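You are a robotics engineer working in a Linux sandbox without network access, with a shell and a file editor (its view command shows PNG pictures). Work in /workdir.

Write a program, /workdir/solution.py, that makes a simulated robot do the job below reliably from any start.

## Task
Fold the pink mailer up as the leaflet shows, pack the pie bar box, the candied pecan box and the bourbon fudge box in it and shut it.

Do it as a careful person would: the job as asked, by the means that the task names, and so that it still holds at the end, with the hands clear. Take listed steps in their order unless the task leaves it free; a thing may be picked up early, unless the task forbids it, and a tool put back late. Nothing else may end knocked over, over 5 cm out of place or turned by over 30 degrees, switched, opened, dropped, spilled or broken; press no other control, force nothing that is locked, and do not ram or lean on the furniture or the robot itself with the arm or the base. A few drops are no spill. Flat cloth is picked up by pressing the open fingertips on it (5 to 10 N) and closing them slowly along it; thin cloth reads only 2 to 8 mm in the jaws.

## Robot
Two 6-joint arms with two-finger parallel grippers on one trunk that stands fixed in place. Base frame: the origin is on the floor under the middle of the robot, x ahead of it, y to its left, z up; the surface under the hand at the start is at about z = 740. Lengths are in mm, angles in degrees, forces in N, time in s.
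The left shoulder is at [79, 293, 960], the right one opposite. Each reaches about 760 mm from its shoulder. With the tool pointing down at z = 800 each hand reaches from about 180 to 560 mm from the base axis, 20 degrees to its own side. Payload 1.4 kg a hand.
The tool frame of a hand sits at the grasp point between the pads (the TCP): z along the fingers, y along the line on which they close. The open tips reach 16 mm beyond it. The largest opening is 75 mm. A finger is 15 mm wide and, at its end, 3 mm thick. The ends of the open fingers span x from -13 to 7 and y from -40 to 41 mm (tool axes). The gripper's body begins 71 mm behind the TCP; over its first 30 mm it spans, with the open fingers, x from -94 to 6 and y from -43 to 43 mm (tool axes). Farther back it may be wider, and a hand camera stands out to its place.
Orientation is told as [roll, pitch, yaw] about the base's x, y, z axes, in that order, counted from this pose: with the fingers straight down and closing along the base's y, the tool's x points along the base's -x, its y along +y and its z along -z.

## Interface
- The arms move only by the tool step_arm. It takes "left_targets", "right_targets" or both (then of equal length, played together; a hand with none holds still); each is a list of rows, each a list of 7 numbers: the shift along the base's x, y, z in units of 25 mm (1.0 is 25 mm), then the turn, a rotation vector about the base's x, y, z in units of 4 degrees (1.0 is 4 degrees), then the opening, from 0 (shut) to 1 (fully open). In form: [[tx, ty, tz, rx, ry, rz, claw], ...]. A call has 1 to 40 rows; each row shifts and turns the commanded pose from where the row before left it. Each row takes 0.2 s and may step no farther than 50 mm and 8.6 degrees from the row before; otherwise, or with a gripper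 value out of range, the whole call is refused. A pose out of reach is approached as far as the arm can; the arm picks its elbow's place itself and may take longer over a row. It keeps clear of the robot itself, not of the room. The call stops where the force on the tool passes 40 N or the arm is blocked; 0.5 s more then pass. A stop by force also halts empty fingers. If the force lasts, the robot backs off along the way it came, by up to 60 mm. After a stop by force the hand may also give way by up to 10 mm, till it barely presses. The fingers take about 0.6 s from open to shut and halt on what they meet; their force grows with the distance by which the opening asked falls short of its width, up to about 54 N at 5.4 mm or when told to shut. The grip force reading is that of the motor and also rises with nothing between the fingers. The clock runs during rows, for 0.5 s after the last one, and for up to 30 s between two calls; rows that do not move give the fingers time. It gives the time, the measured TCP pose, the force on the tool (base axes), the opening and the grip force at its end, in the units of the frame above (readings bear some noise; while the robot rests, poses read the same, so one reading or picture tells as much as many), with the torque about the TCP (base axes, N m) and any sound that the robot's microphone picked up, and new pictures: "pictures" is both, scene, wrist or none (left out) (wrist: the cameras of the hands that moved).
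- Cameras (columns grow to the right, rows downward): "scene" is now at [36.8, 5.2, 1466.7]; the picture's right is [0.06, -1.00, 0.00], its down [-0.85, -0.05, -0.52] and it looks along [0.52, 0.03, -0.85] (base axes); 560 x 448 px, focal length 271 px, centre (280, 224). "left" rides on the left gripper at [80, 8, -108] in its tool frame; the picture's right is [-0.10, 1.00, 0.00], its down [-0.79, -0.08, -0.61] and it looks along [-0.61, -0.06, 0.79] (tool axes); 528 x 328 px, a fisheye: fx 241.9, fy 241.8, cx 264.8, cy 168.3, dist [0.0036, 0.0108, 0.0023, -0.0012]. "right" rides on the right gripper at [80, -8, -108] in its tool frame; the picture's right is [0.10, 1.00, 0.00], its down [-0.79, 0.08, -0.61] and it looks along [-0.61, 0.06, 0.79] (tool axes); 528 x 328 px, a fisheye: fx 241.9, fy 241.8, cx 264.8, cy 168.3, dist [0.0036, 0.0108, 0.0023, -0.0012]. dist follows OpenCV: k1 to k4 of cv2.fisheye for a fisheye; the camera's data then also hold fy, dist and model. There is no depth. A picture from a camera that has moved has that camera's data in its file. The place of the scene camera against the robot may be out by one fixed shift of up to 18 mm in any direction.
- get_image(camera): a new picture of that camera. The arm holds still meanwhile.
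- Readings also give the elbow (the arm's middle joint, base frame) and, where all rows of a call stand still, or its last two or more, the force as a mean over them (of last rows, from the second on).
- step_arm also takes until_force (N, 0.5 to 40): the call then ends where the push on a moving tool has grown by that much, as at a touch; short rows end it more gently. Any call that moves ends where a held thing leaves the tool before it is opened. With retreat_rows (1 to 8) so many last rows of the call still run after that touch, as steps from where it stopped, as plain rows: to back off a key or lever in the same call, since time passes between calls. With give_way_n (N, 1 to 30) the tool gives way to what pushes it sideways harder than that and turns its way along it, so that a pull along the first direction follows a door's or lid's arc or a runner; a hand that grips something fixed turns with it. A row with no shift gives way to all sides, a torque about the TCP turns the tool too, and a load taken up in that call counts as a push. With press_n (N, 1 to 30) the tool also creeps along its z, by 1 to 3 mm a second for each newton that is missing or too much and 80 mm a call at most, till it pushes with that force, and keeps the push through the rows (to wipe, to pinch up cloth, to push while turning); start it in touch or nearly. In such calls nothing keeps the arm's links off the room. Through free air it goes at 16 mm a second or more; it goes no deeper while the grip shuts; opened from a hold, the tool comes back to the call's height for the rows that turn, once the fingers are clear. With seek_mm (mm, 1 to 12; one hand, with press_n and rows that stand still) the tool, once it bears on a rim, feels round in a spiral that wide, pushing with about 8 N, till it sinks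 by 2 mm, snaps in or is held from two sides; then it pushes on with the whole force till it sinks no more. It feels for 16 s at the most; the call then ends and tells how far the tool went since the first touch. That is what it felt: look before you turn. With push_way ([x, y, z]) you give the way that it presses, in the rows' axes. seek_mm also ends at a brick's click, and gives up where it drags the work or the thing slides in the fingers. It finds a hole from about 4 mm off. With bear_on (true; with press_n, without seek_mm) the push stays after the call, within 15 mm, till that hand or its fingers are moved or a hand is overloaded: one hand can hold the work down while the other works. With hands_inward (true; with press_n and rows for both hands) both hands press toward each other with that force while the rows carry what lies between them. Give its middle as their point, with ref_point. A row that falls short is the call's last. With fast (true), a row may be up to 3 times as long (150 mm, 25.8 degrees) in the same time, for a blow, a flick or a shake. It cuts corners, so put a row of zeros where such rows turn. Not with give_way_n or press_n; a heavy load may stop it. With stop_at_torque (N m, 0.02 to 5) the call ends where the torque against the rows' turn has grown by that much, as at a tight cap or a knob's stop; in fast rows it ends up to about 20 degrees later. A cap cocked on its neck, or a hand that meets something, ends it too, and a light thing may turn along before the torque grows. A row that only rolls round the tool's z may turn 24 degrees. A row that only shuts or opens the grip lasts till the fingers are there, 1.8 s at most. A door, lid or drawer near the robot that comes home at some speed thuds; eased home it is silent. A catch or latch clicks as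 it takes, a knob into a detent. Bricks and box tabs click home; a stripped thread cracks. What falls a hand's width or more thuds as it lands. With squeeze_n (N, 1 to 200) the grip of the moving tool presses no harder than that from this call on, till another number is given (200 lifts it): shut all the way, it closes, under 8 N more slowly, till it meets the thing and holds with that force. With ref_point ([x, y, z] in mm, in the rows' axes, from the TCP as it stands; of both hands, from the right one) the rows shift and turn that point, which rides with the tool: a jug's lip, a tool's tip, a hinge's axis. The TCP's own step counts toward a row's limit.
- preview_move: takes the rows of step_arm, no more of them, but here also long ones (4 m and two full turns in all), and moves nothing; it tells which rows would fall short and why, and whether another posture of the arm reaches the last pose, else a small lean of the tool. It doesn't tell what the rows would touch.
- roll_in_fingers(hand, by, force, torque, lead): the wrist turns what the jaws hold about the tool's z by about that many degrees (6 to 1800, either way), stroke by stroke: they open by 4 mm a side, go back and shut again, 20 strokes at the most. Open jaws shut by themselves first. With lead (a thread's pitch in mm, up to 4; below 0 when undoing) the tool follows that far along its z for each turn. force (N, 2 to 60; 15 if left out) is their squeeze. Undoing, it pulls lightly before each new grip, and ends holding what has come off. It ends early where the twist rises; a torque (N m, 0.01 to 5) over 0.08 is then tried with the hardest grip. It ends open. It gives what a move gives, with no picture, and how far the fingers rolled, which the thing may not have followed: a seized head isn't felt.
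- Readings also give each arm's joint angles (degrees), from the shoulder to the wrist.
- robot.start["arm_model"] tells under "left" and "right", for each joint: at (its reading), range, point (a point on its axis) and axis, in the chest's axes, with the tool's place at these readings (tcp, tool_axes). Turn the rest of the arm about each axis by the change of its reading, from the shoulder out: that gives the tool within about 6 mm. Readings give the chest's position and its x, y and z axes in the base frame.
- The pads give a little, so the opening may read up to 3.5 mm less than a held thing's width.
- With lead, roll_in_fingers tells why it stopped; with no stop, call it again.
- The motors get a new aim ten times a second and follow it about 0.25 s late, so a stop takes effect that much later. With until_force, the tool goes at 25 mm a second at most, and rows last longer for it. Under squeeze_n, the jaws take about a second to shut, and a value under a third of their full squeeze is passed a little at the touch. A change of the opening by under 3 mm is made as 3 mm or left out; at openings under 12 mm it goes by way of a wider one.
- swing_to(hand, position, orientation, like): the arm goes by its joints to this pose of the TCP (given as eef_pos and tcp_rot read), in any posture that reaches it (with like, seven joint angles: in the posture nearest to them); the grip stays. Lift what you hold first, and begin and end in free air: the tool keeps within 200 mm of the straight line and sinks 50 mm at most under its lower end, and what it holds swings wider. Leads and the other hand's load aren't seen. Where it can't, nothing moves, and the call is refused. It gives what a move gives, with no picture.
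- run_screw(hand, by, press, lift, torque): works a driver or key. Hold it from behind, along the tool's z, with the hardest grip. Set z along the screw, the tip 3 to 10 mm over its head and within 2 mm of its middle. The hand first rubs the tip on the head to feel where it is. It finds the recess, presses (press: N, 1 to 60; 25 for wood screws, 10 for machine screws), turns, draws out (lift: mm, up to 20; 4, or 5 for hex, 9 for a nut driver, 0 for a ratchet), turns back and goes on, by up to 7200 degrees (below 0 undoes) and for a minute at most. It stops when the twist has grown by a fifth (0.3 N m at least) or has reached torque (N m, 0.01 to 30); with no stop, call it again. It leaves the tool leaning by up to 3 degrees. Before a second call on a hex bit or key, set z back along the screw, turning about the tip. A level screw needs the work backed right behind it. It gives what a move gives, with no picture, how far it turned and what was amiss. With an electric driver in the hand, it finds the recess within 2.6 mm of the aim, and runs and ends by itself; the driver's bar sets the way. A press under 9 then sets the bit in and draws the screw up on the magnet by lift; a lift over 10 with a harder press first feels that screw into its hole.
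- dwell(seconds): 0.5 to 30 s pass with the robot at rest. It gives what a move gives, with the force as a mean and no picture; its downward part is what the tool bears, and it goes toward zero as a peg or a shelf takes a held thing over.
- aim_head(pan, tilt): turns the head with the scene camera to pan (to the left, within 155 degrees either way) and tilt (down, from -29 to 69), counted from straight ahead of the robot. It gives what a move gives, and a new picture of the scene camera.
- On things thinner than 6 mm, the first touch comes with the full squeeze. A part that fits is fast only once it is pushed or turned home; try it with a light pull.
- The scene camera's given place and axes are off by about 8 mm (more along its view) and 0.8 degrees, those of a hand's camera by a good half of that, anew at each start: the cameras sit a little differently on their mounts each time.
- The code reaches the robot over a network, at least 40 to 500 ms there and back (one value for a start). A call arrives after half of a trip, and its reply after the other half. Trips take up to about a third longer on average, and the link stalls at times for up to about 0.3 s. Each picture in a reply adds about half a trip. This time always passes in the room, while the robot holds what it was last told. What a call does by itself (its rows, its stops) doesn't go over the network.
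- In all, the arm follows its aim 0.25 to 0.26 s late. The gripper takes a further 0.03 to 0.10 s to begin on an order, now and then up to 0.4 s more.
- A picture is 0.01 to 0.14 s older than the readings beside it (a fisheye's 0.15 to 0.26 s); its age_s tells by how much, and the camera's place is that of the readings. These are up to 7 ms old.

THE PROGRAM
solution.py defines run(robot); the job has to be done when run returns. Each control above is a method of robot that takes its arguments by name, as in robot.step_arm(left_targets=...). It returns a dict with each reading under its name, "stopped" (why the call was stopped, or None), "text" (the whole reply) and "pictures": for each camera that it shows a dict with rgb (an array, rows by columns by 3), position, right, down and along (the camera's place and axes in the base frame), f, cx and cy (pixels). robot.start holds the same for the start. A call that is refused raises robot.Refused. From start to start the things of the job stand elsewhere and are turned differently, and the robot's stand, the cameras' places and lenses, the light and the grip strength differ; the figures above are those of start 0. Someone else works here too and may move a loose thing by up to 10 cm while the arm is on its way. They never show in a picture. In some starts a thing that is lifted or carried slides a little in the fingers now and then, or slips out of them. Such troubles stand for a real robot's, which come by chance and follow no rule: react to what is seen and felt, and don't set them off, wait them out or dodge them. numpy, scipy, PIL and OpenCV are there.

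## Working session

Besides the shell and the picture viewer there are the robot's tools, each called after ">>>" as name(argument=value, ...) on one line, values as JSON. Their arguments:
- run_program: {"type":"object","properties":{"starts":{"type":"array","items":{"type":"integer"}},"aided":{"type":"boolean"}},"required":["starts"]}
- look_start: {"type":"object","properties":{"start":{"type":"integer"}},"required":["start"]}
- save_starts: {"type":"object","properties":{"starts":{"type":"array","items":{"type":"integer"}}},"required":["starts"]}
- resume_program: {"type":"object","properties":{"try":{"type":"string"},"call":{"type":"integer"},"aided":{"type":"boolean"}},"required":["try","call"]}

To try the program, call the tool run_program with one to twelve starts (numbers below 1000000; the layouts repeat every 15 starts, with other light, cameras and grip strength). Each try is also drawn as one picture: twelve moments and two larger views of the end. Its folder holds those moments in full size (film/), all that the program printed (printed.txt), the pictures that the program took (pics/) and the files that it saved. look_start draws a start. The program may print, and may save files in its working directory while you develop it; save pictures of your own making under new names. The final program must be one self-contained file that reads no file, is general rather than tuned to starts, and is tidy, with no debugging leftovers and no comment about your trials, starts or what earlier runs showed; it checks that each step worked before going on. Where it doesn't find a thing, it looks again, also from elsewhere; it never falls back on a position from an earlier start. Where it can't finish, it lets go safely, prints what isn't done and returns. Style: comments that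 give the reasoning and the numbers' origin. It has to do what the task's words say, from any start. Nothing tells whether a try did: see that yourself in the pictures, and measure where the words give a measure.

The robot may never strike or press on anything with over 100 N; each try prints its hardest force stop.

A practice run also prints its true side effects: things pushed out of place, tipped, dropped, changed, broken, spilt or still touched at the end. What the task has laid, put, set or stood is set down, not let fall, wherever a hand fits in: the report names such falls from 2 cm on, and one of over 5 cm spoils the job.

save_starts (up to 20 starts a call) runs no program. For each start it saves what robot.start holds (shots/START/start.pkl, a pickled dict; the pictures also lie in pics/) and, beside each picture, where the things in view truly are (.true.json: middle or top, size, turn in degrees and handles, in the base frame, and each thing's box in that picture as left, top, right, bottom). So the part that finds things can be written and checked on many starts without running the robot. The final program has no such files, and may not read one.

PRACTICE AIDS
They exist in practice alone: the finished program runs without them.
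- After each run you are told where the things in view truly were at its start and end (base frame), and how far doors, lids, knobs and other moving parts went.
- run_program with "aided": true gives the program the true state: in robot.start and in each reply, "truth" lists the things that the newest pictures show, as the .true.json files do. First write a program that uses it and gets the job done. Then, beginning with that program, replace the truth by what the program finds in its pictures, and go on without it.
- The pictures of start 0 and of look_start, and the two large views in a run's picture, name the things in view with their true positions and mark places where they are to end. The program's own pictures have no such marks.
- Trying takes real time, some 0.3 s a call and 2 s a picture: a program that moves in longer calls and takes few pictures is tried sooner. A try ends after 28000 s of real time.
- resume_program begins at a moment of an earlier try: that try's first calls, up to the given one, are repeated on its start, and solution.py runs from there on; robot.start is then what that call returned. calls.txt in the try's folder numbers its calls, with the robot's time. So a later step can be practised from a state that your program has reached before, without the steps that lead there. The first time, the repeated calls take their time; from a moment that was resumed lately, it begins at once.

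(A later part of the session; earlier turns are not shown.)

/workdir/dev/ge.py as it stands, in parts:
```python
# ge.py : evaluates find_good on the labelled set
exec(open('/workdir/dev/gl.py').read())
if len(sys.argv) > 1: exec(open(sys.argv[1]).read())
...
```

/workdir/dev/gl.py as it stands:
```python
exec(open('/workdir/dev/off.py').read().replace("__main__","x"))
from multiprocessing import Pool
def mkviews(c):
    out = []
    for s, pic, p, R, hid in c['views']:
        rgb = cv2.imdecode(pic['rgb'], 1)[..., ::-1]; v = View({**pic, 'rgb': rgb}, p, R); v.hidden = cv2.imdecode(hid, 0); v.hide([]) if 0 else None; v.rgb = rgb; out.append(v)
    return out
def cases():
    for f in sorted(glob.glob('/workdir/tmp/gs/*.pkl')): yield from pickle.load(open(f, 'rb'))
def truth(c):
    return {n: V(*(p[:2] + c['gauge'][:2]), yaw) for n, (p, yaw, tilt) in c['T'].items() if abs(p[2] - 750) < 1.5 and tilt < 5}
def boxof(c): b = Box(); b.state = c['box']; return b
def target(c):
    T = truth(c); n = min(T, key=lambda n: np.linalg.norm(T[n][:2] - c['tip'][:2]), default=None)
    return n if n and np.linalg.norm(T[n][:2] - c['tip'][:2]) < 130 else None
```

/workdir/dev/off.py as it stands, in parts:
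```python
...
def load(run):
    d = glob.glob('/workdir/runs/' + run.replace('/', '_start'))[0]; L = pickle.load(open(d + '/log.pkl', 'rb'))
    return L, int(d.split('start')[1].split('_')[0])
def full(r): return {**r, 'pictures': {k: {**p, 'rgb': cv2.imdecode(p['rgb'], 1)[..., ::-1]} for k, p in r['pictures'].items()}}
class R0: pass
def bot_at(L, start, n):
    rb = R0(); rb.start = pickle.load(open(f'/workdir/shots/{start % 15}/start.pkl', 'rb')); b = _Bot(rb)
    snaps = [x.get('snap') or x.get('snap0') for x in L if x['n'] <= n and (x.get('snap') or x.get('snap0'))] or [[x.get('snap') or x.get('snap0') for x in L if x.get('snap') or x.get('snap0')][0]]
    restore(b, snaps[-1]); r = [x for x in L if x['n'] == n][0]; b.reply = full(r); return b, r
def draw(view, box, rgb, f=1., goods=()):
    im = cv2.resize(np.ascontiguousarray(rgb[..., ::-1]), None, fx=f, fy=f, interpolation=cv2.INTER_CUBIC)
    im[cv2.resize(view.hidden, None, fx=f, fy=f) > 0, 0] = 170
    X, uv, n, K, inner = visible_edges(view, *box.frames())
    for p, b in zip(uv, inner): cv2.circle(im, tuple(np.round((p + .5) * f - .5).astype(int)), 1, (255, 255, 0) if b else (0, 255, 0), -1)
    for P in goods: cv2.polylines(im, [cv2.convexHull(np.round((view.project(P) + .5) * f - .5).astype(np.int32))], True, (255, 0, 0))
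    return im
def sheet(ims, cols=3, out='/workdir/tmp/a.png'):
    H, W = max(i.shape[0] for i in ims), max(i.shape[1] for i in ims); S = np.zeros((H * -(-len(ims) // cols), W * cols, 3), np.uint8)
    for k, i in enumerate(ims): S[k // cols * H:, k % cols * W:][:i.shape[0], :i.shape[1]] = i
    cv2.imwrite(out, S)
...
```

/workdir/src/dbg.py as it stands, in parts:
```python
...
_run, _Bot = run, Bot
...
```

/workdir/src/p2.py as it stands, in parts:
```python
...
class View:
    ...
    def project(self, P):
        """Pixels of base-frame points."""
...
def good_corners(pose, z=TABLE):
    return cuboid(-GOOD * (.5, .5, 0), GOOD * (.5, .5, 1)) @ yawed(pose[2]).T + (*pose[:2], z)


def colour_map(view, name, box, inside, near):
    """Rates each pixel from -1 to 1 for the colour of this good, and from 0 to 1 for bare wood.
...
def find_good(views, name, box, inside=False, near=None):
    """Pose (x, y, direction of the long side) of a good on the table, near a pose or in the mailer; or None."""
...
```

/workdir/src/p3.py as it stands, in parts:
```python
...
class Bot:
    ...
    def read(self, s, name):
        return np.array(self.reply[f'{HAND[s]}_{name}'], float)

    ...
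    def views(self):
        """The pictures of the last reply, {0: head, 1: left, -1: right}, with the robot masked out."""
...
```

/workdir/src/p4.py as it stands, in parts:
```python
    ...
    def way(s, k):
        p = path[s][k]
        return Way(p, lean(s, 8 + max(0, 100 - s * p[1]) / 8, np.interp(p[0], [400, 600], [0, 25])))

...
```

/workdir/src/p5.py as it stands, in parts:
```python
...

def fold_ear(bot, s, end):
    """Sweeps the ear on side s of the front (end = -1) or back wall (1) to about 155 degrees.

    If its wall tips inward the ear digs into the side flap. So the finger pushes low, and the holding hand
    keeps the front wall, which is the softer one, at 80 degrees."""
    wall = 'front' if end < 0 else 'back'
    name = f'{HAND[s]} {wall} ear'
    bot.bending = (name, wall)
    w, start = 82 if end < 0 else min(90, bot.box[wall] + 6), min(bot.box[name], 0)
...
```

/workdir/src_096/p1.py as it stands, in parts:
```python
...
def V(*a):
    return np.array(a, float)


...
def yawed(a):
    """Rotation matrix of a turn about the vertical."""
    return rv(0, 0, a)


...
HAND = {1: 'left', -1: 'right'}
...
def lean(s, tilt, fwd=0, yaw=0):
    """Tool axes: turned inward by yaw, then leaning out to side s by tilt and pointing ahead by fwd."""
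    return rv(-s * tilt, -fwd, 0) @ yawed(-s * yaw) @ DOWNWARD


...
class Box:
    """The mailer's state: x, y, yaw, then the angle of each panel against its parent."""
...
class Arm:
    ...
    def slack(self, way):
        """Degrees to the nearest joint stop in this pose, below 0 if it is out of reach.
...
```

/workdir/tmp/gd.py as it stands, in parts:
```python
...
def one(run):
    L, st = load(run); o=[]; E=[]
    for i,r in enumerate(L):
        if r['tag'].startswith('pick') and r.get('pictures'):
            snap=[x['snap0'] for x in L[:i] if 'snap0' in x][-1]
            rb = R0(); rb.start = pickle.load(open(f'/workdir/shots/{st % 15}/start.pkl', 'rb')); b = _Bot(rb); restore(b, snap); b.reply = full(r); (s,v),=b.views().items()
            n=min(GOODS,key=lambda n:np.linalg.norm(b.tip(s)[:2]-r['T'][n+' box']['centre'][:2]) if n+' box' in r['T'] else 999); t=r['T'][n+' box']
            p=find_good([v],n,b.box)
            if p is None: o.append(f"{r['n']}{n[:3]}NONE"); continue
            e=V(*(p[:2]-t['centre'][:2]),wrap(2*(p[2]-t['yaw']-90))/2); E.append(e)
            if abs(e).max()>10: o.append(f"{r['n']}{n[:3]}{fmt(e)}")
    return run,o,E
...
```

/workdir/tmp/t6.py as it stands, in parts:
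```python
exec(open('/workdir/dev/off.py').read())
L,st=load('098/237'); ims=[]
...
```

>>> resume_program(try="098_start239", call=172, aided=true)

```text
start 239: the program ran to its end; ended at 558 s after 12 calls; force stops 0; side effects: pie box is still touched; picture: runs/100_start239/film.png
truly, at the start (base frame, mm): pink mailer middle [513.0, -52.0, 741.0], turned 9.0 degrees; pie bar box middle [312.0, 320.0, 750.0], turned 22.0 degrees; pink mailer inside top [513.0, -48.0, 743.0], turned 9.0 degrees; candied pecan box middle [497.0, 393.0, 750.0], turned -5.0 degrees; bourbon fudge box middle [377.0, -222.0, 750.0], turned 52.0 degrees; pink mailer left inner wall middle [312.0, -83.0, 741.0], turned to 0.0 degrees (shut 90.0, open 0.0); pink mailer left wall top middle [346.0, -78.0, 741.0], turned to 0.0 degrees (shut 90.0, open 0.0); pink mailer left lid wing middle [370.0, 119.0, 741.0], turned to 0.0 degrees (shut 90.0, open 0.0); pink mailer left outer wall middle [380.0, -72.0, 741.0], turned to 0.0 degrees (shut 90.0, open 0.0); pink mailer left front ear middle [401.0, -164.0, 741.0], turned to -0.0 degrees (shut 90.0, open 0.0); pink mailer tuck flap middle [471.0, 225.0, 741.0], turned to -0.0 degrees (shut 90.0, open 0.0); pink mailer left back ear middle [372.0, 22.0, 741.0], turned to 0.0 degrees (shut 90.0, open 0.0); pink mailer lid middle [485.0, 136.0, 741.0], turned to 0.0 degrees (shut 90.0, open 0.0); pink mailer back wall middle [499.0, 43.0, 741.0], turned to -0.0 degrees (shut 90.0, open 0.0); pink mailer front wall middle [528.0, -146.0, 741.0], turned to 0.0 degrees (shut 90.0, open 0.0); pink mailer right lid wing middle [599.0, 155.0, 741.0], turned to 0.0 degrees (shut 90.0, open 0.0)
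truly, at the end (base frame, mm): pink mailer middle [455.0, -16.0, 741.0], turned -96.0 degrees; pink mailer inside top [459.0, -16.0, 743.0], turned -96.0 degrees; candied pecan box middle [497.0, 393.0, 750.0], turned -5.0 degrees; pink mailer left back ear middle [548.0, 101.0, 770.0], turned to -28.9 degrees (shut 90.0, open 0.0); pink mailer front wall middle [387.0, -9.0, 772.0], turned to 82.2 degrees (shut 90.0, open 0.0); pink mailer back wall middle [522.0, -22.0, 773.0], turned to 83.1 degrees (shut 90.0, open 0.0); pink mailer left lid wing middle [547.0, 91.0, 867.0], turned to -1.2 degrees (shut 90.0, open 0.0); pink mailer right outer wall middle [442.0, -150.0, 742.0], turned to 0.2 degrees (shut 90.0, open 0.0); pink mailer left outer wall middle [468.0, 119.0, 742.0], turned to 0.1 degrees (shut 90.0, open 0.0); pink mailer left wall top middle [471.0, 153.0, 742.0], turned to -0.1 degrees (shut 90.0, open 0.0); pink mailer right front ear middle [358.0, -130.0, 769.0], turned to -37.4 degrees (shut 90.0, open 0.0); pink mailer left inner wall middle [475.0, 187.0, 742.0], turned to 0.1 degrees (shut 90.0, open 0.0); pink mailer right back ear middle [524.0, -148.0, 770.0], turned to -28.9 degrees (shut 90.0, open 0.0); pink mailer left front ear middle [425.0, 88.0, 775.0], turned to 88.3 degrees (shut 90.0, open 0.0); pink mailer lid middle [536.0, -24.0, 866.0], turned to -1.8 degrees (shut 90.0, open 0.0); pink mailer right wall top middle [438.0, -185.0, 742.0], turned to 0.2 degrees (shut 90.0, open 0.0)
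truly, parts that move: pink mailer left inner wall turns from 90 (shut) to 0 (open) degrees: 0 at the start, 0 to 0.1 on the way, 0.1 at the end; pink mailer left wall top turns from 90 (shut) to 0 (open) degrees: 0 at the start, -0.1 to 0 on the way, -0.1 at the end; pink mailer left lid wing turns from 90 (shut) to 0 (open) degrees: 0 at the start, -1.2 to 0 on the way, -1.2 at the end; pink mailer left outer wall turns from 90 (shut) to 0 (open) degrees: 0 at the start, 0 to 0.1 on the way, 0.1 at the end; pink mailer left front ear turns from 90 (shut) to 0 (open) degrees: -0 at the start, -0 to 88.3 on the way, 88.3 at the end; pink mailer tuck flap turns from 90 (shut) to 0 (open) degrees: -0 at the start, -0 to 53.9 on the way, 53.9 at the end; pink mailer left back ear turns from 90 (shut) to 0 (open) degrees: 0 at the start, -28.9 to 0 on the way, -28.9 at the end; pink mailer lid turns from 90 (shut) to 0 (open) degrees: 0 at the start, -1.8 to 0 on the way, -1.8 at the end
```

```bash
cd /workdir && cat runs/100_start239/trace.txt | cut -c1-150; cat > tmp/t7.py <<'E'
exec(open('/workdir/dev/off.py').read())
L,st=load('100/239'); ims=[]
R=[r for r in L if r['tag'].startswith('fold_ear') and r['pictures']]
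for r in R[2:]:
    b,_=bot_at(L,st,r['n']); v=b.views()[1]
    im=draw(v,b.box,b.reply['pictures']['left']['rgb']); cv2.putText(im,f"{r['n']}",(4,16),0,.55,(0,255,255),2); ims.append(im)
sheet(ims,2)
E
python3 tmp/t7.py
```

```text
173 survey:876 l[-79,253,218]F[2,-0,1]w0 r[-34,-253,220]F[3,-1,2]w0 M[453,-17,-6] Lfe88 Rfe-38 Rbe-29
173 scan M[440,-8,-4] fr83 ba84 tu45 Lfe89 Lbe-30 Rfe-38 Rbe-23
173 scan M[440,-8,-4] fr83 ba84 tu45 Lfe89 Lbe-30 Rfe-38 Rbe-23
== 173  M[453,-17,-6] Lfe88 Rfe-38 Rbe-29 | m0.91 e[-2,-2,1]
174 hold_floor:1226 r[-12,-19,58]F[-3,-2,0]w0
175 hold:1205 r[5,-21,25]F[-2,-1,2]w0
176 hold:1206 r[4,-22,6]F[-3,-2,6]w0
177 hold:1208 r[1,-25,2]F[0,1,15]w0
178 fold_ear:1400 l[15,212,119]F[3,2,-1]w0 M[455,-16,-6] fr82 ba83 Lfe88 Rfe-37 Rbe-29
179 fold_ear:1400 l[26,190,31]F[-2,1,1]w0 M[455,-16,-6] fr82 ba83 Lfe88 Lbe-29 Rfe-37 Rbe-29
180 fold_ear:1400 l[67,183,23]F[-4,-0,1]w0 M[455,-16,-6] fr82 ba83 Lfe88 Lbe-29 Rfe-37 Rbe-29
181 fold_ear:1400 l[95,179,18]F[-6,-1,2]w0 M[455,-16,-6] fr82 ba83 Lfe88 Lbe-29 Rfe-37 Rbe-29
182 fold_ear:1400 l[102,164,19]F[-6,-0,1]w0 M[455,-16,-6] fr82 ba83 Lfe88 Lbe-29 Rfe-37 Rbe-29
183 fold_ear:1400 l[109,151,18]F[3,0,-0]w0 M[455,-16,-6] fr82 ba83 Lfe88 Lbe-29 Rfe-37 Rbe-29
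184 fold_ear:1400 l[117,136,18]F[-7,-0,1]w0 M[455,-16,-6] fr82 ba83 Lfe88 Lbe-29 Rfe-37 Rbe-29
```

View /workdir/tmp/a.png

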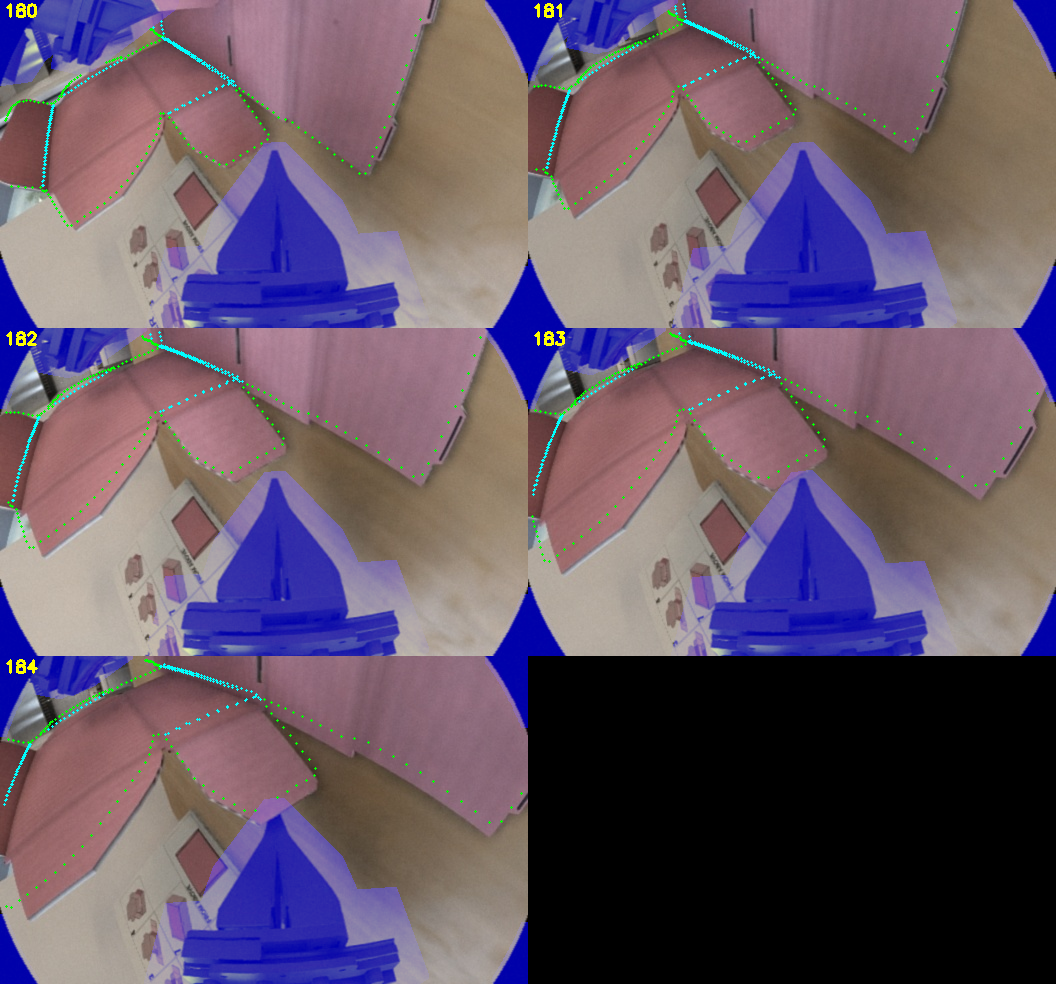

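```bash
cd /workdir && cat > tmp/t8.py <<'E'
exec(open('/workdir/dev/off.py').read())
for st in (0,3,7,14):
    rb=R0(); rb.start=pickle.load(open(f'/workdir/shots/{st}/start.pkl','rb')); b=_Bot(rb)
    for s in HAND:
      for pose in ((430,0,0),(450,-20*s,-6*s),(450,20*s,6*s),(450,20*s,-6*s)):
        b.box=Box(pose); R=yawed(s*12)@lean(s,54)
        print(st,s,pose,[round(b.arm[s].slack(b.way((x,s*y,18),R)),0) for x,y in ((98,180),(118,138),(112,188),(124,186),(126,138))])
E
python3 tmp/t8.py; grep -n "fold_ear:1400" runs/098_start2*/trace.txt | grep "\[1[01][0-9]," | cut -c1-100
```

```text
0 1 (430, 0, 0) [np.float64(35.0), np.float64(36.0), np.float64(35.0), np.float64(35.0), np.float64(36.0)]
0 1 (450, -20, -6) [np.float64(20.0), np.float64(4.0), np.float64(-5.0), np.float64(-15.0), np.float64(-8.0)]
0 1 (450, 20, 6) [np.float64(35.0), np.float64(37.0), np.float64(35.0), np.float64(35.0), np.float64(37.0)]
0 1 (450, 20, -6) [np.float64(7.0), np.float64(-4.0), np.float64(-14.0), np.float64(-23.0), np.float64(-13.0)]
0 -1 (430, 0, 0) [np.float64(35.0), np.float64(36.0), np.float64(35.0), np.float64(35.0), np.float64(36.0)]
0 -1 (450, 20, 6) [np.float64(20.0), np.float64(3.0), np.float64(-5.0), np.float64(-17.0), np.float64(-7.0)]
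0 -1 (450, -20, -6) [np.float64(35.0), np.float64(37.0), np.float64(35.0), np.float64(35.0), np.float64(37.0)]
0 -1 (450, -20, 6) [np.float64(6.0), np.float64(-4.0), np.float64(-14.0), np.float64(-25.0), np.float64(-13.0)]
3 1 (430, 0, 0) [np.float64(35.0), np.float64(36.0), np.float64(35.0), np.float64(35.0), np.float64(36.0)]
3 1 (450, -20, -6) [np.float64(20.0), np.float64(4.0), np.float64(-5.0), np.float64(-17.0), np.float64(-9.0)]
3 1 (450, 20, 6) [np.float64(35.0), np.float64(37.0), np.float64(35.0), np.float64(35.0), np.float64(37.0)]
3 1 (450, 20, -6) [np.float64(6.0), np.float64(-4.0), np.float64(-16.0), np.float64(-25.0), np.float64(-14.0)]
3 -1 (430, 0, 0) [np.float64(35.0), np.float64(36.0), np.float64(35.0), np.float64(35.0), np.float64(36.0)]
3 -1 (450, 20, 6) [np.float64(20.0), np.float64(2.0), np.float64(-6.0), np.float64(-15.0), np.float64(-13.0)]
3 -1 (450, -20, -6) [np.float64(35.0), np.float64(37.0), np.float64(35.0), np.float64(35.0), np.float64(37.0)]
3 -1 (450, -20, 6) [np.float64(5.0), np.float64(-4.0), np.float64(-14.0), np.float64(-20.0), np.float64(-12.0)]
7 1 (430, 0, 0) [np.float64(35.0), np.float64(36.0), np.float64(35.0), np.float64(35.0), np.float64(36.0)]
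7 1 (450, -20, -6) [np.float64(20.0), np.float64(4.0), np.float64(-5.0), np.float64(-16.0), np.float64(-9.0)]
7 1 (450, 20, 6) [np.float64(35.0), np.float64(37.0), np.float64(35.0), np.float64(35.0), np.float64(37.0)]
7 1 (450, 20, -6) [np.float64(7.0), np.float64(-4.0), np.float64(-15.0), np.float64(-24.0), np.float64(-13.0)]
7 -1 (430, 0, 0) [np.float64(35.0), np.float64(36.0), np.float64(35.0), np.float64(35.0), np.float64(36.0)]
7 -1 (450, 20, 6) [np.float64(20.0), np.float64(3.0), np.float64(-5.0), np.float64(-16.0), np.float64(-16.0)]
7 -1 (450, -20, -6) [np.float64(35.0), np.float64(37.0), np.float64(35.0), np.float64(35.0), np.float64(37.0)]
7 -1 (450, -20, 6) [np.float64(6.0), np.float64(-4.0), np.float64(-13.0), np.float64(-23.0), np.float64(-12.0)]
14 1 (430, 0, 0) [np.float64(35.0), np.float64(36.0), np.float64(35.0), np.float64(35.0), np.float64(36.0)]
14 1 (450, -20, -6) [np.float64(20.0), np.float64(4.0), np.float64(-5.0), np.float64(-16.0), np.float64(-17.0)]
14 1 (450, 20, 6) [np.float64(35.0), np.float64(37.0), np.float64(35.0), np.float64(35.0), np.float64(37.0)]
14 1 (450, 20, -6) [np.float64(7.0), np.float64(-4.0), np.float64(-15.0), np.float64(-24.0), np.float64(-13.0)]
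14 -1 (430, 0, 0) [np.float64(35.0), np.float64(36.0), np.float64(35.0), np.float64(35.0), np.float64(36.0)]
14 -1 (450, 20, 6) [np.float64(20.0), np.float64(4.0), np.float64(-5.0), np.float64(-16.0), np.float64(-17.0)]
14 -1 (450, -20, -6) [np.float64(35.0), np.float64(37.0), np.float64(35.0), np.float64(35.0), np.float64(37.0)]
14 -1 (450, -20, 6) [np.float64(7.0), np.float64(-4.0), np.float64(-13.0), np.float64(-24.0), np.float64(-13.0)]
runs/098_start218/trace.txt:226:177 fold_ear:1400 l[114,138,18]F[-5,-2,3]w0
runs/098_start218/trace.txt:252:197 fold_ear:1400 r[116,-138,18]F[-5,-0,2]w0
runs/098_start227/trace.txt:205:162 fold_ear:1400 l[115,138,16]F[-7,-1,2]w0
runs/098_start227/trace.txt:231:182 fold_ear:1400 r[119,-139,17]F[-7,0,2]w0
runs/098_start230/trace.txt:186:130 fold_ear:1400 l[115,140,20]F[-2,-0,0]w0
runs/098_start230/trace.txt:212:150 fold_ear:1400 r[117,-139,15]F[-5,-0,2]w0
runs/098_start235/trace.txt:183:143 fold_ear:1400 l[116,136,19]F[-7,-0,2]w0
runs/098_start235/trace.txt:208:162 fold_ear:1400 r[116,-138,16]F[-6,0,2]w0
runs/098_start236/trace.txt:163:127 fold_ear:1400 l[115,139,17]F[-6,-1,2]w0
runs/098_start236/trace.txt:189:147 fold_ear:1400 r[119,-137,16]F[-2,0,-0]w0
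runs/098_start237/trace.txt:218:178 fold_ear:1400 l[118,138,17]F[-6,-1,2]w0
runs/098_start237/trace.txt:243:197 fold_ear:1400 r[118,-138,16]F[0,-0,1]w0
runs/098_start238/trace.txt:187:145 fold_ear:1400 l[110,141,16]F[-5,-1,2]w0
runs/098_start238/trace.txt:212:164 fold_ear:1400 r[113,-141,17]F[-7,1,2]w0
runs/098_start239/trace.txt:232:177 fold_ear:1400 l[118,140,15]F[-9,0,2]w0
runs/098_start239/trace.txt:244:186 fold_ear:1400 l[118,139,16]F[-8,1,2]w0
runs/098_start239/trace.txt:256:195 fold_ear:1400 l[116,139,14]F[1,0,-1]w0
runs/098_start239/trace.txt:268:204 fold_ear:1400 l[118,136,19]F[-7,0,2]w0
runs/098_start239/trace.txt:280:213 fold_ear:1400 l[119,140,19]F[-7,-1,1]w0
runs/098_start240/trace.txt:186:148 fold_ear:1400 l[115,142,16]F[-2,-0,1]w0
runs/098_start240/trace.txt:212:168 fold_ear:1400 r[112,-138,18]F[-6,2,2]w0
runs/098_start241/trace.txt:161:129 fold_ear:1400 l[112,142,16]F[-5,1,2]w0
runs/098_start241/trace.txt:199:158 fold_ear:1400 r[111,-141,16]F[0,-0,0]w0
```

```bash
cd /workdir && for s in 239 227 218 235; do grep -B1 "^[0-9]* drag:1119" runs/098_start$s/trace.txt | grep -v "^--" | cut -c1-130; done; cat dev/dry2.py
```

```text
44 drag:1116 l[194,-39,1]F[-1,-1,9]w0 r[-95,126,2]F[-0,-3,6]w0
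45 drag:1119 l[146,153,3]F[3,3,3]w0 r[-135,-28,5]F[0,1,1]w0 stopped in row 21 (left hand): the force on the tool changed by as muc
56 drag:1116 l[11,-135,1]F[1,-1,9]w0 r[-2,206,1]F[0,1,8]w0
57 drag:1119 l[134,-107,2]F[4,-0,2]w0 r[-99,139,3]F[-2,-1,3]w0 stopped in row 17 (right hand): the force on the tool changed by as
67 drag:1116 l[-85,-132,1]F[-0,-1,9]w0 r[90,130,2]F[-2,1,12]w0
68 drag:1119 l[124,-166,2]F[2,-1,3]w0 r[-45,100,5]F[-4,-2,2]w0 stopped in row 23 (left hand): the force on the tool changed by as 
79 drag:1116 l[-97,-56,1]F[0,-2,4]w0 r[280,46,2]F[-1,0,5]w0
80 drag:1119 l[-49,-110,2]F[-0,-4,1]w0 r[250,138,3]F[-1,3,2]w0 stopped in row 13 (left hand): the force on the tool changed by as 
91 drag:1116 l[-96,120,1]F[1,-0,9]w0 r[280,-42,2]F[1,3,6]w0
92 drag:1119 l[-104,105,-1]F[2,1,11]w0 r[290,-14,1]F[-0,-7,7]w0
56 drag:1116 l[3,208,2]F[1,-1,4]w0 r[199,-120,4]F[-7,-0,17]w0
57 drag:1119 l[237,220,1]F[4,-2,5]w0 r[6,-92,4]F[-2,-1,1]w0 stopped in row 28 (left hand): the force on the tool changed by as muc
67 drag:1116 l[1,137,2]F[-3,0,7]w0 r[275,-48,4]F[-2,-2,14]w0
68 drag:1119 l[206,189,2]F[-9,-1,12]w0 r[221,-139,3]F[6,2,10]w0
72 drag:1116 l[-94,128,2]F[-1,-1,5]w0 r[282,-44,3]F[1,-1,12]w0
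73 drag:1119 l[-47,189,2]F[-6,-6,14]w0 r[261,-87,2]F[4,4,13]w0
78 drag:1116 l[-97,122,2]F[-2,-3,9]w0 r[281,-42,2]F[0,-1,11]w0
79 drag:1119 l[-93,140,2]F[-2,-7,9]w0 r[281,-36,2]F[1,-7,13]w0
55 drag:1116 l[206,126,2]F[0,-1,6]w0 r[-96,-127,3]F[-2,1,7]w0
56 drag:1119 l[208,68,4]F[1,-3,3]w0 r[-174,-28,3]F[-3,2,1]w0 stopped in row 14 (right hand): the force on the tool changed by as m
66 drag:1116 l[3,206,2]F[1,0,5]w0 r[82,-127,4]F[-4,1,11]w0
67 drag:1119 l[143,190,2]F[3,-3,2]w0 r[-27,-112,4]F[-2,0,1]w0 stopped in row 16 (right hand): the force on the tool changed by as 
78 drag:1116 l[-91,129,2]F[-2,1,8]w0 r[199,-123,4]F[0,-0,14]w0
79 drag:1119 l[134,171,3]F[-5,2,5]w0 r[-45,-182,2]F[5,-1,7]w0
83 drag:1116 l[-96,126,2]F[1,3,8]w0 r[281,-43,2]F[-0,-0,5]w0
84 drag:1119 l[-52,171,2]F[-5,-4,11]w0 r[255,-105,2]F[4,4,9]w0
102 drag:1116 l[-95,121,2]F[-2,-5,9]w0 r[281,-44,2]F[0,2,8]w0
103 drag:1119 l[-101,133,2]F[2,-3,10]w0 r[280,-31,2]F[1,-6,9]w0
44 drag:1116 l[-91,129,2]F[-2,2,7]w0 r[88,-131,3]F[-3,-2,10]w0
45 drag:1119 l[112,161,3]F[3,-1,2]w0 r[-80,-94,4]F[-3,-2,4]w0 stopped in row 21 (right hand): the force on the tool changed by as 
55 drag:1116 l[-97,123,1]F[1,2,9]w0 r[280,-49,3]F[-1,-2,8]w0
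56 drag:1119 l[-39,147,1]F[-7,-2,11]w0 r[245,-154,2]F[3,6,14]w0
# dry run of the new program: ideal arms, expected states
import sys, pickle, json, numpy as np, cv2
from scipy.spatial import cKDTree
ns = {}; exec(open('solution.py').read(), ns); globals().update({k: ns[k] for k in 'V Arm PANELS NAMES Rotation DOWNWARD HAND'.split()})
rv = lambda v: ns['rv'](*v)
old = open('dev/dry.py').read(); exec(old[old.index('def boxpts'):old.index('NEAR = 12')])
def panel_dist(box, P):
    out = {}
    for k, R, t in zip(NAMES, *box.frames()):
        Q = (P - t) @ R; Q = Q[abs(Q[:, 2]) < 12]
        if not len(Q): continue
        a = np.array(PANELS[k][3], float); b = np.roll(a, -1, 0); e = b - a
        u = np.clip(((Q[:, None, :2] - a) * e).sum(-1) / (e * e).sum(-1), 0, 1); d = np.linalg.norm(Q[:, None, :2] - a - u[..., None] * e, axis=-1).min(1)
        y = Q[:, None, 1]; cr = ((a[:, 1] > y) != (b[:, 1] > y)) & (Q[:, None, 0] < a[:, 0] + (y - a[:, 1]) / (e[:, 1] + 1e-9) * e[:, 0])
        d[cr.sum(1) % 2 == 1] = 0; out[k] = np.hypot(d, Q[:, 2]).min()
    return out
class Fake:
    dry = True
    class Refused(Exception): pass
    def __init__(s, st):
        s.start = st; s.r = dict(st); s.A = {h: Arm(st, h) for h in ('left', 'right')}; s.t = 0; s.last = {}; s.n = 0
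        s.c = {h: [V(*st[h + '_eef_pos']), Rotation.from_euler('xyz', st[h + '_tcp_rot'], degrees=True).as_matrix() @ DOWNWARD, np.array(st[h + '_joint angles'])[s.A[h].used], st[h + '_width']] for h in s.A}
    def step_arm(s, **kw):
        rows = {h: kw[h + '_targets'] for h in s.A if h + '_targets' in kw}; msg = {}; s.n += 1
        def rep(k, v, i):
            if k not in msg or v < msg[k][0]: msg[k] = (v, i)
        n = len(next(iter(rows.values()))); s.t += .2 * n + .8; who = s.tag.split(':')[0]
        for i in range(n):
            for h, r in rows.items():
                c = s.c[h]; r = np.array(r[i]); assert np.linalg.norm(r[:3]) <= 2 and np.linalg.norm(r[3:6]) <= 2.15
                c[0] = c[0] + 25 * r[:3]; c[1] = rv(4 * r[3:6]) @ c[1]; c[3] = 75 * r[6]; c[2], e = s.A[h].ik(c[0], c[1], c[2])
                if e > 1: rep(h[0] + ' REACH', -e, f'{i} q={c[2].round()}')
                m = np.minimum(c[2] - s.A[h].limits[:, 0], s.A[h].limits[:, 1] - c[2]) - V(0, 0, 12, 0, 0, 0)
                if m.min() < 4: rep(f'{h[0]} lim{m.argmin()}={s.c[h][2][m.argmin()] // 20 * 20:.0f}', m.min(), i)
            if QUICK and i % 2: continue
            P = {h: parts(h, s.A[h], s.c[h][2], s.c[h][3]) for h in s.A}
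            al = {h: np.vstack(list(P[h].values()))[::3] for h in P}
            d = cKDTree(al['left']).query(al['right'], distance_upper_bound=40)[0].min()
            if d < 28: rep('ARMS', d, i)
            for h in rows:
                Q = al[h]; d = np.linalg.norm(np.maximum(0, np.c_[Q[:, 0] - 160, abs(Q[:, 1]) - 400, abs(Q[:, 2] - 870) - 25]), axis=1).min()
                if d < 15: rep(h[0] + ' PLATE', d, i)
                for k, Q in P[h].items():
                    if k not in ('tip', 'finger') and Q[:, 2].min() < 750: rep(f'{h[0]} {k}-table', Q[:, 2].min() - 740, i)
                    if not QUICK and who not in BLIND and (k not in ('tip', 'finger') or who in FULL):
                        for pn, d in panel_dist(BOT[0].box, Q).items():
                            if d < (3 if k in ('tip', 'finger') else 7) and not (k == 'tip' and Q[:, 2].min() < 747): rep(f"{h[0]} {k}-{ns['short'](pn)}", d, i)
        new = {k: v for k, v in msg.items() if s.last.get(k, (99,))[0] > v[0] + .5}; s.last = msg
        if new: print('  !', s.tag, '; '.join(f'{k} {v:.0f}@{i}' for k, (v, i) in new.items()), f'/{n}')
        r = dict(s.r); r['text'] = 'click click' if kw.get('squeeze_n') == 13 else ''; r['stopped'] = None
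        for h in s.A:
            p, R, q, w = s.c[h]; r[h + '_eef_pos'] = p; r[h + '_tcp_rot'] = Rotation.from_matrix(R @ DOWNWARD).as_euler('xyz', degrees=True)
            r[h + '_width'] = max(w, 45 if who in ('pick', 'lay_aside', 'pack', 'lower') else 3 if who == 'seize' else 0); r[h + '_joint angles'] = np.insert(q, 2, 0); r[h + '_ft_force'] = V(0, 0, 0)
        s.r = r; return r
    def aim_head(s, **k): return s.r
    def dwell(s, **k): return s.r
BLIND = ('carry', 'crease_side', 'crease_front', 'raise_walls', 'drag', 'shut'); FULL = ('survey', 'hold_floor', 'leave_floor', 'hold', 'pack', 'spread', 'locate_goods', 'push_upright')
QUICK = 'q' in sys.argv; BOT = []; STATES = []
def dry(start):
    st = pickle.load(open(f'shots/{start}/start.pkl', 'rb')); T = {t['name']: t for t in json.load(open(f'shots/{start}/pics/000_scene.true.json'))['things']}
    goods = {n: V(*T[n + ' box']['centre'][:2], T[n + ' box']['yaw'] + 90) for n in ns['GOODS']}
    def calibrate(bot, *a):
        BOT[:] = [bot]; bot.box = ns['true_box'](T); bot.go({s: ns['aside'](s) for s in HAND})
        mid = np.clip(bot.box.to_base((50, 0, 0))[1], -60, 60)
        for k, (x, y, z, *a) in enumerate(ns['CALIBRATION_POSES']): bot.go({s: ns['Way']((x, mid + (0, 50, -50)[k % 3] + s * y, 740 + z), ns['lean'](s, *a), 30) for s in HAND})
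    def survey(bot, *c):
        bot.go({s: ns['post'](s) for s in HAND}, step=40, turn=8); STATES.append(bot.box.but())
        st = ns['G'].get('step', '')
        if st.startswith('pack') and PK: bot.packed[st[6:-2]] = V(3, PK.pop(), 0); goods.pop(st[6:-2])
        if st == 'spread': bot.packed = {k: V(3, 54 * np.sign(p[1]), 0) for k, p in bot.packed.items()}
        if 'v' in sys.argv: print(ns['G'].get('step'), ns['fmt'](bot.box.pose))
        if 'g' in sys.argv and len(STATES) > 3: raise SystemExit
    def locate(bot, names):
        bot.go({s: ns['aside'](s) for s in HAND}, step=40, turn=8); bot.goods.update({n: goods[n] for n in names})
    PK = []; lower0 = ns['lower']
    def lower(bot, s, way):
        y = bot.box.from_base(way.p)[1]
        if abs(y) < 60: PK.append(y)
        return lower0(bot, s, way)
    ns['lower'] = lower
    park0 = ns['park']; gw = ns['grip_way']; last = []
    def grip_way(s, pose, *a, **k): last[:] = [pose]; return gw(s, pose, *a, **k)
    def park(bot, name):
        ok = ns['choose_grip'](bot, goods[name], (27, 15, 36, 4, -6)); park0(bot, name); u = ns['unit'](goods[name][:2] - (60, 300 * np.sign(goods[name][1])))
        new = last[0] if ok else goods[name] - (*(90 * u), 0); print('   park', name[:3], ns['fmt'](goods[name]), ok and ok[2], '->', ns['fmt'](new)); goods[name] = new
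    ns.update(scan_creases=lambda *a: None, calibrate=calibrate, survey=survey, locate_goods=locate, find_good=lambda v, n, b, **k: goods[n], park=park, grip_way=grip_way)
    ns['_Bot'].views = lambda s: {0: 0, 1: 0, -1: 0}
    order = ns['_Bot'].order; ns['_Bot'].order = lambda b, s, w: order(b, s, w.but(F=(0, 0, 0)))
    f = Fake(st); ns['run'](f); print('time', round(f.t), 'calls', f.n)
    pickle.dump([b.state for b in STATES], open('tmp/states.pkl', 'wb'))
if __name__ == '__main__': dry(sys.argv[1])
```

```bash
cd /workdir && n=$(grep -n "goods pie" runs/098_start240/trace.txt | tail -1 | cut -d: -f1); awk '/fold_wing\[-1\]/{f=1} f' runs/098_start240/trace.txt | grep -v "locate_goods\|scan\|survey" | cut -c1-190 | head -90
```

```text
== 273 fold_wing[-1] M[391,-10,-5] fr90 ba91 tu44 Lfe87 Lbe82 Lwi94 Lou90 Lto82 Lin98 Rfe86 Rbe82 Rwi95 Rou90 Rto82 Rin97 | m0.81 e[1,-2,-0] Lwi+11 Lto+10
274 seize:1134 r[-60,-109,101]F[1,-0,2]w40
275 seize:1135 r[-66,-52,45]F[-2,-2,2]w40
276 seize:1136 r[-65,-52,46]F[-2,-1,2]w2
277 hold_front:1244 r[-66,-53,43]F[0,-4,16]w2
278 open_lid:1506 l[-10,46,104]F[-3,2,1]w0
279 open_lid:1507 l[133,40,101]F[-7,1,2]w0
280 open_lid:1508 l[-49,147,141]F[3,-1,0]w0
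281 leave_front:1248 r[-61,-51,46]F[1,1,1]w2
282 let_go:1144 r[-61,-112,98]F[-0,1,-2]w40
== 284 open_lid M[396,-11,-6] fr90 ba89 li-25 tu44 Lfe87 Lbe82 Lwi94 Lou90 Lto82 Lin98 Rfe86 Rbe82 Rwi95 Rou90 Rto82 Rin97 | m0.89 e[4,-1,-0] Lwi+11 Lou+8 Lto+9
-- 288 goods pie [497,408,7]e[-23,8,7] can [325,402,94]e[-17,9,0] bou [377,-408,-2]e[-1,13,0]
289 pick:986 l[66,413,73]F[1,0,1]w72 M[396,-11,-6] fr91 ba89 li-25 tu44 Lwi94 Lto82 Lin98
  FAILED 289 pack['pie bar'] FAILED the pie bar box is not where it was
290 withdraw:901 l[61,414,73]F[-1,-1,-1]w75
291 withdraw:902 l[7,402,168]F[2,-0,1]w75
292 withdraw:906 l[-27,255,219]F[-3,-0,-1]w0
== 294 pack['pie bar'] FAILED M[396,-11,-6] fr91 ba89 li-25 tu44 Lfe87 Lbe82 Lwi94 Lou90 Lto82 Lin98 Rfe86 Rbe82 Rwi95 Rou90 Rto82 Rin97 | m0.84 e[3,0,-0] Lwi+11 Lou+9 Lto+9 Rto+16
294   packed pie T[80,422,10,6]t0 can T[-96,396,10,-80]t0 bou T[25,-410,10,4]t0
-- 298 goods pie [494,406,0]e[-26,6,0] can [325,405,96]e[-17,12,2] bou [380,-407,0]e[2,14,2]
299 pick:986 l[62,413,69]F[-1,0,1]w72 M[396,-11,-6] fr91 ba89 li-25 tu44 Lwi94 Lou90 Lto82 Lin98
300 pick:998 l[39,412,12]F[0,-1,2]w72
301 pick:999 l[39,412,11]F[-0,1,0]w46
302 pick:1000 l[36,412,44]F[0,-1,-2]w46
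303 pack:1582 l[7,27,58]F[-4,2,19]w46
304 lower:1017 l[10,26,56]F[3,-2,-2]w46 r[-79,-551,211]F[0,1,-0]w0 stopped in row 3 (left hand): the force on the tool changed by as much as was asked; the commanded pose now lies on the 
  ! 304 lower:1017 stopped in row 3 (left hand): the force on the tool changed by as much as was asked; the commanded p
305 pack:1589 l[6,27,54]F[4,-4,5]w46
306 lower:1017 l[8,26,54]F[-2,3,2]w46 r[-79,-551,211]F[-0,1,-1]w0 stopped in row 3 (left hand): the force on the tool changed by as much as was asked; the commanded pose now lies on the 
  ! 306 lower:1017 stopped in row 3 (left hand): the force on the tool changed by as much as was asked; the commanded p
307 pack:1589 l[3,23,52]F[-2,4,11]w46
308 lower:1017 l[7,24,53]F[1,-0,2]w46 r[-79,-551,211]F[0,0,-0]w0 stopped in row 3 (left hand): the force on the tool changed by as much as was asked; the commanded pose now lies on the 
  ! 308 lower:1017 stopped in row 3 (left hand): the force on the tool changed by as much as was asked; the commanded p
309 pack:1592 l[-24,165,89]F[0,-1,-0]w46
310 lay_aside:1043 l[56,421,36]F[0,0,-0]w46
311 lower:1017 l[57,420,5]F[-1,-0,1]w46
312 lay_aside:1048 l[53,419,72]F[0,-0,-3]w68
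  FAILED 312 pack['pie bar'] FAILED the good came down on something
313 withdraw:901 l[50,419,71]F[-2,-1,-0]w75
314 withdraw:902 l[0,414,167]F[0,-0,-2]w75
315 withdraw:906 l[-29,253,218]F[0,-0,-1]w0
== 318 pack['pie bar'] FAILED M[399,-86,-17] fr91 ba89 li-24 tu44 Lfe87 Lbe82 Lwi95 Lou90 Lto91 Lin98 Rfe86 Rbe82 Rwi95 Rou90 Rto82 Rin97 | m0.92 e[3,2,1] Lwi+9 Lou+9 Lto-7 Rto+14
318   packed pie T[-10,504,10,14]t0 can T[-195,441,10,-69]t0 bou T[78,-327,10,15]t0
319 carry:1168 r[-64,-47,249]F[-0,0,1]w40
320 seize:1134 r[-63,-40,121]F[-1,-3,0]w40
321 seize:1135 r[-65,-42,40]F[-0,-0,2]w40
322 seize:1136 r[-64,-44,39]F[-1,-1,1]w2
323 carry:1170 r[-76,7,42]F[-2,-3,-1]w2
324 let_go:1144 r[-61,-44,120]F[0,-0,-1]w40
325 carry:1173 r[1,-256,250]F[-3,1,-2]w0
== 326 carry[] M[396,-16,-1] fr90 ba89 li-23 tu44 Lfe87 Lbe82 Lwi94 Lou90 Lto91 Lin89 Rfe86 Rbe82 Rwi94 Rou90 Rto82 Rin97 | m0.91 e[1,1,-0] Lwi+7 Lou+7 Lto-7 Lin+13 Rto+15
-- 330 goods pie [514,409,0]e[-23,10,3] can [325,405,92]e[-17,12,-2] bou [378,-407,-2]e[0,14,0]
331 pick:986 l[116,415,70]F[0,1,1]w72 M[396,-16,-1] ba89 li-23 tu44 Lwi94 Lto91 Lin89
332 pick:998 l[91,414,10]F[-0,-0,2]w72
333 pick:999 l[92,414,9]F[-1,0,1]w46
334 pick:1000 l[90,414,41]F[4,1,-4]w46
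335 pack:1582 l[2,26,60]F[-7,2,25]w46
336 lower:1017 l[5,27,55]F[1,-2,-2]w46 r[-127,-538,207]F[-0,-1,0]w0 stopped in row 3 (left hand): the force on the tool changed by as much as was asked; the commanded pose now lies on the 
  ! 336 lower:1017 stopped in row 3 (left hand): the force on the tool changed by as much as was asked; the commanded p
337 pack:1589 l[2,27,53]F[-1,-1,11]w46
338 lower:1017 l[5,26,52]F[-0,-0,-0]w46 r[-127,-538,207]F[-0,1,-0]w0 stopped in row 3 (left hand): the force on the tool changed by as much as was asked; the commanded pose now lies on the 
  ! 338 lower:1017 stopped in row 3 (left hand): the force on the tool changed by as much as was asked; the commanded p
339 pack:1589 l[-4,24,50]F[-1,4,3]w46
340 lower:1017 l[-2,25,50]F[1,-1,0]w46 r[-127,-538,207]F[-2,1,0]w0 stopped in row 3 (left hand): the force on the tool changed by as much as was asked; the commanded pose now lies on the 
  ! 340 lower:1017 stopped in row 3 (left hand): the force on the tool changed by as much as was asked; the commanded p
341 pack:1592 l[-27,165,87]F[3,-1,0]w46
342 lay_aside:1043 l[93,418,37]F[-2,-1,0]w46
343 lower:1017 l[94,418,7]F[0,-1,0]w46
344 lay_aside:1048 l[91,417,74]F[0,-0,-2]w68
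  FAILED 344 pack['pie bar'] FAILED the good came down on something
345 withdraw:901 l[88,416,72]F[-0,-0,-0]w74
346 withdraw:902 l[38,415,168]F[-3,-2,-1]w74
347 withdraw:906 l[-5,259,220]F[1,1,0]w0
== 348 pack['pie bar'] FAILED M[391,-89,-12] fr90 ba89 li-23 tu44 Lfe87 Lbe82 Lwi95 Lou90 Lto93 Lin89 Rfe86 Rbe82 Rwi94 Rou90 Rto82 Rin97 | m0.92 e[2,0,-0] Lwi+7 Lou+7 Lto-10 Rto+13
348   packed pie T[41,510,10,11]t0 can T[-148,461,10,-74]t0 bou T[56,-327,10,10]t0
349 carry:1168 r[-65,-44,251]F[1,2,2]w40
350 seize:1134 r[-64,-46,119]F[-3,-3,-0]w40
351 seize:1135 r[-65,-44,42]F[-1,-0,1]w40
352 seize:1136 r[-65,-44,41]F[-0,0,-0]w2
353 carry:1170 r[-68,20,43]F[-1,-3,-0]w2
354 let_go:1144 r[-64,-46,121]F[0,0,-2]w40
355 carry:1173 r[-1,-255,252]F[-3,0,-1]w0
== 357 carry[] M[395,-14,-2] fr90 ba89 li-23 tu44 Lfe87 Lbe82 Lwi94 Lou90 Lto93 Lin86 Rfe86 Rbe82 Rwi94 Rou90 Rto82 Rin97 | m0.87 e[1,1,0] Lwi+6 Lou+7 Lto-10 Lin+15 Rto+15
-- 361 goods pie [517,410,0]e[-20,9,1] can [325,403,93]e[-17,10,-1] bou [378,-406,-3]e[-0,15,-1]
362 pick:986 l[111,415,72]F[0,0,1]w72 M[395,-14,-2] ba90 li-23 tu44 Lwi94 Lou90 Lto93 Lin86
363 pick:998 l[87,414,11]F[-1,0,2]w72
364 pick:999 l[87,414,11]F[-0,-0,2]w46
365 pick:1000 l[85,414,40]F[1,0,-2]w46
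366 pack:1582 l[4,23,59]F[-5,3,20]w46
367 lower:1017 l[7,24,57]F[0,0,-2]w46 r[-119,-543,209]F[0,-2,-0]w0 stopped in row 3 (left hand): the force on the tool changed by as much as was asked; the commanded pose now lies on the 
```

```bash
cd /workdir && cat tmp/gset.out; cat > tmp/t9.py <<'E'
exec(open('/workdir/dev/off.py').read())
L,st=load('098/240'); ims=[]
for r in L:
    if r['tag'].startswith('pick') and r['pictures'] and r['n']>280 and len(ims)<8:
        b,_=bot_at(L,st,r['n']); s=list(b.views())[0]; v=b.views()[s]
        p=find_good([v],'pie bar',b.box,near=b.goods.get('pie bar',V(510,408,0)))
        print(r['n'],p,b.goods.get('pie bar'))
        im=np.ascontiguousarray(b.reply['pictures'][HAND[s]]['rgb'][...,::-1])
        c,w=colour_map(v,'pie bar',b.box,False,V(510,408,0))
        if p is not None: cv2.polylines(im,[cv2.convexHull(np.round(v.project(good_corners(p))).astype(np.int32))],True,(255,0,0))
        ims+= [im, np.dstack([w*120,(c<0)*-c*60,np.clip(c,0,1)*255]).astype(np.uint8)]
sheet(ims,2)
E
python3 tmp/t9.py
```

```text
098/218 13; 098/227 14; 098/230 9; 098/235 13; 098/236 9; 098/237 30; 098/238 30; 098/239 5; 098/240 23; 098/241 13; 289 None [497.  407.5   7. ]
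299 [476. 408.   4.] [494. 406.   0.]
331 [493.2 410.2   2. ] [514. 409.   0.]
362 [493.  411.2   3. ] [517.  409.8   0. ]
```

View /workdir/tmp/a.png

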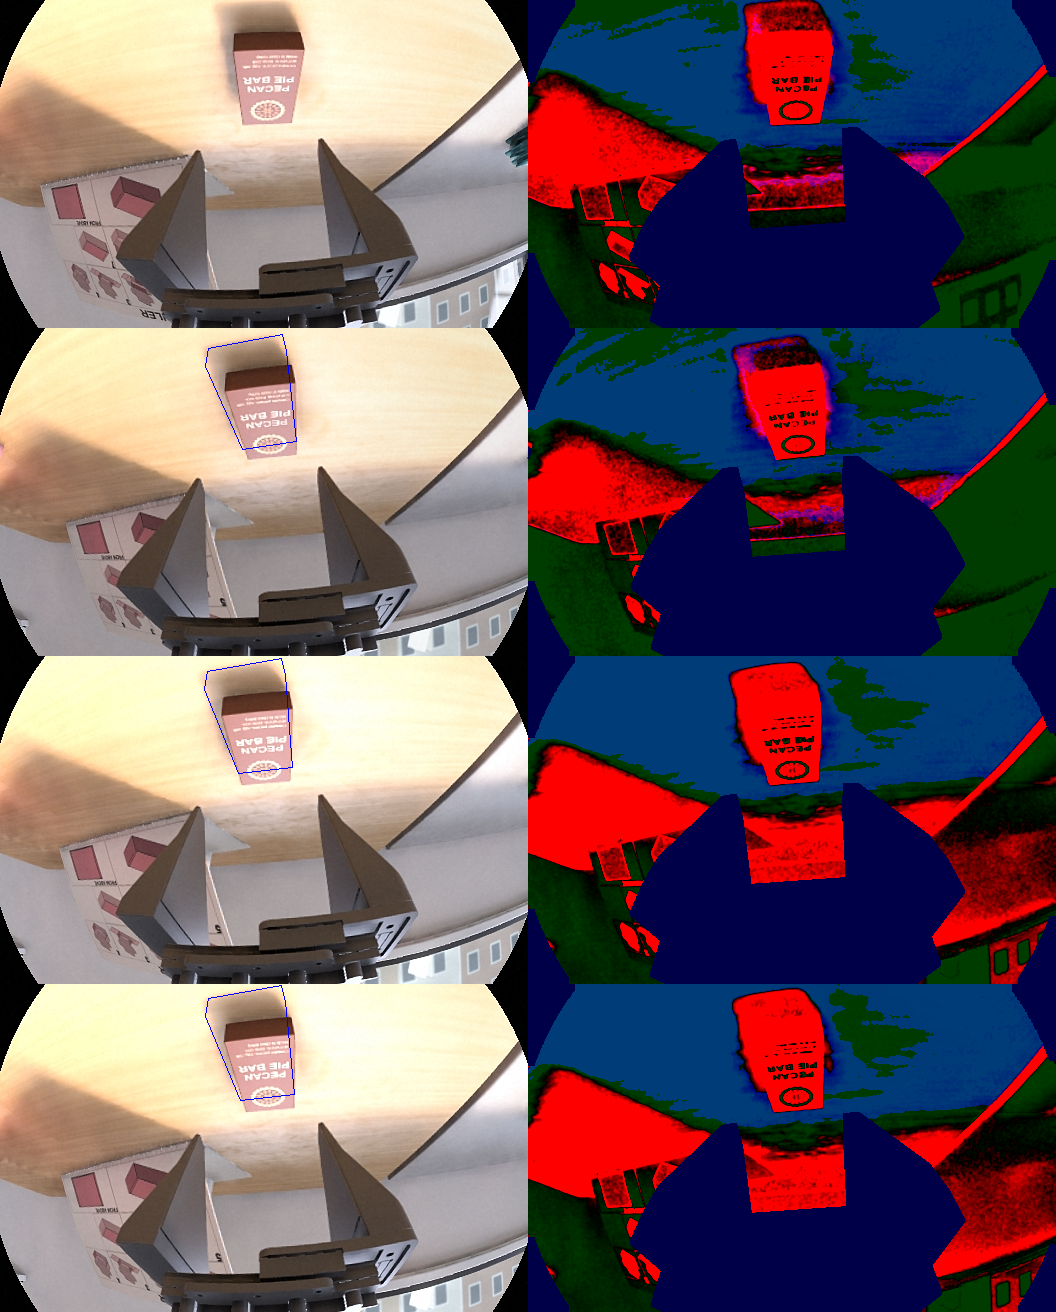

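```bash
cd /workdir && cp -r src src_098 && python3 - <<'E'
import re
p='/workdir/dev/gl.py'; s=open(p).read()
old=s[s.index('def truth(c):'):s.index('def boxof')]
new='''M0 = {k: V(*[t for t in json.load(open(f'/workdir/shots/{k}/pics/000_scene.true.json'))['things'] if t['name'] == 'pink mailer'][0]['centre'][:2]) for k in range(15)}
def truth(c):
    m = M0[int(c['run'].split('/')[1]) % 15]; g = c['gauge']
    return {n: V(*(m + g[:2] + yawed(g[2])[:2, :2] @ (p[:2] - m)), yaw + g[2]) for n, (p, yaw, tilt) in c['T'].items() if abs(p[2] - 750) < 1.5 and tilt < 5}
'''
open(p,'w').write(s.replace(old,new))
E
cat > dev/gw.py <<'E'
# gw.py : wrist cases, colour fit (cached) then edge snap
exec(open('/workdir/dev/gl.py').read())
import os
cv2.setNumThreads(1)
def one(f):
    out = []
    for c in pickle.load(open(f, 'rb')):
        if c['kind'] != 'wrist' or target(c) is None: continue
        n = target(c); T = truth(c); vs = mkviews(c)
        out.append((c, n, T[n], find_good(vs, n, boxof(c), near=c['tip'])))
    return out
R = sum(Pool(2).map(one, sorted(glob.glob('/workdir/tmp/gs/*.pkl')), 1), []); pickle.dump(R, open('/workdir/tmp/gw.pkl', 'wb')); print(len(R))
E
time OMP_NUM_THREADS=1 python3 dev/gw.py
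```

```text
324
real	2m17.518s
user	4m26.570s
sys	0m2.400s
```

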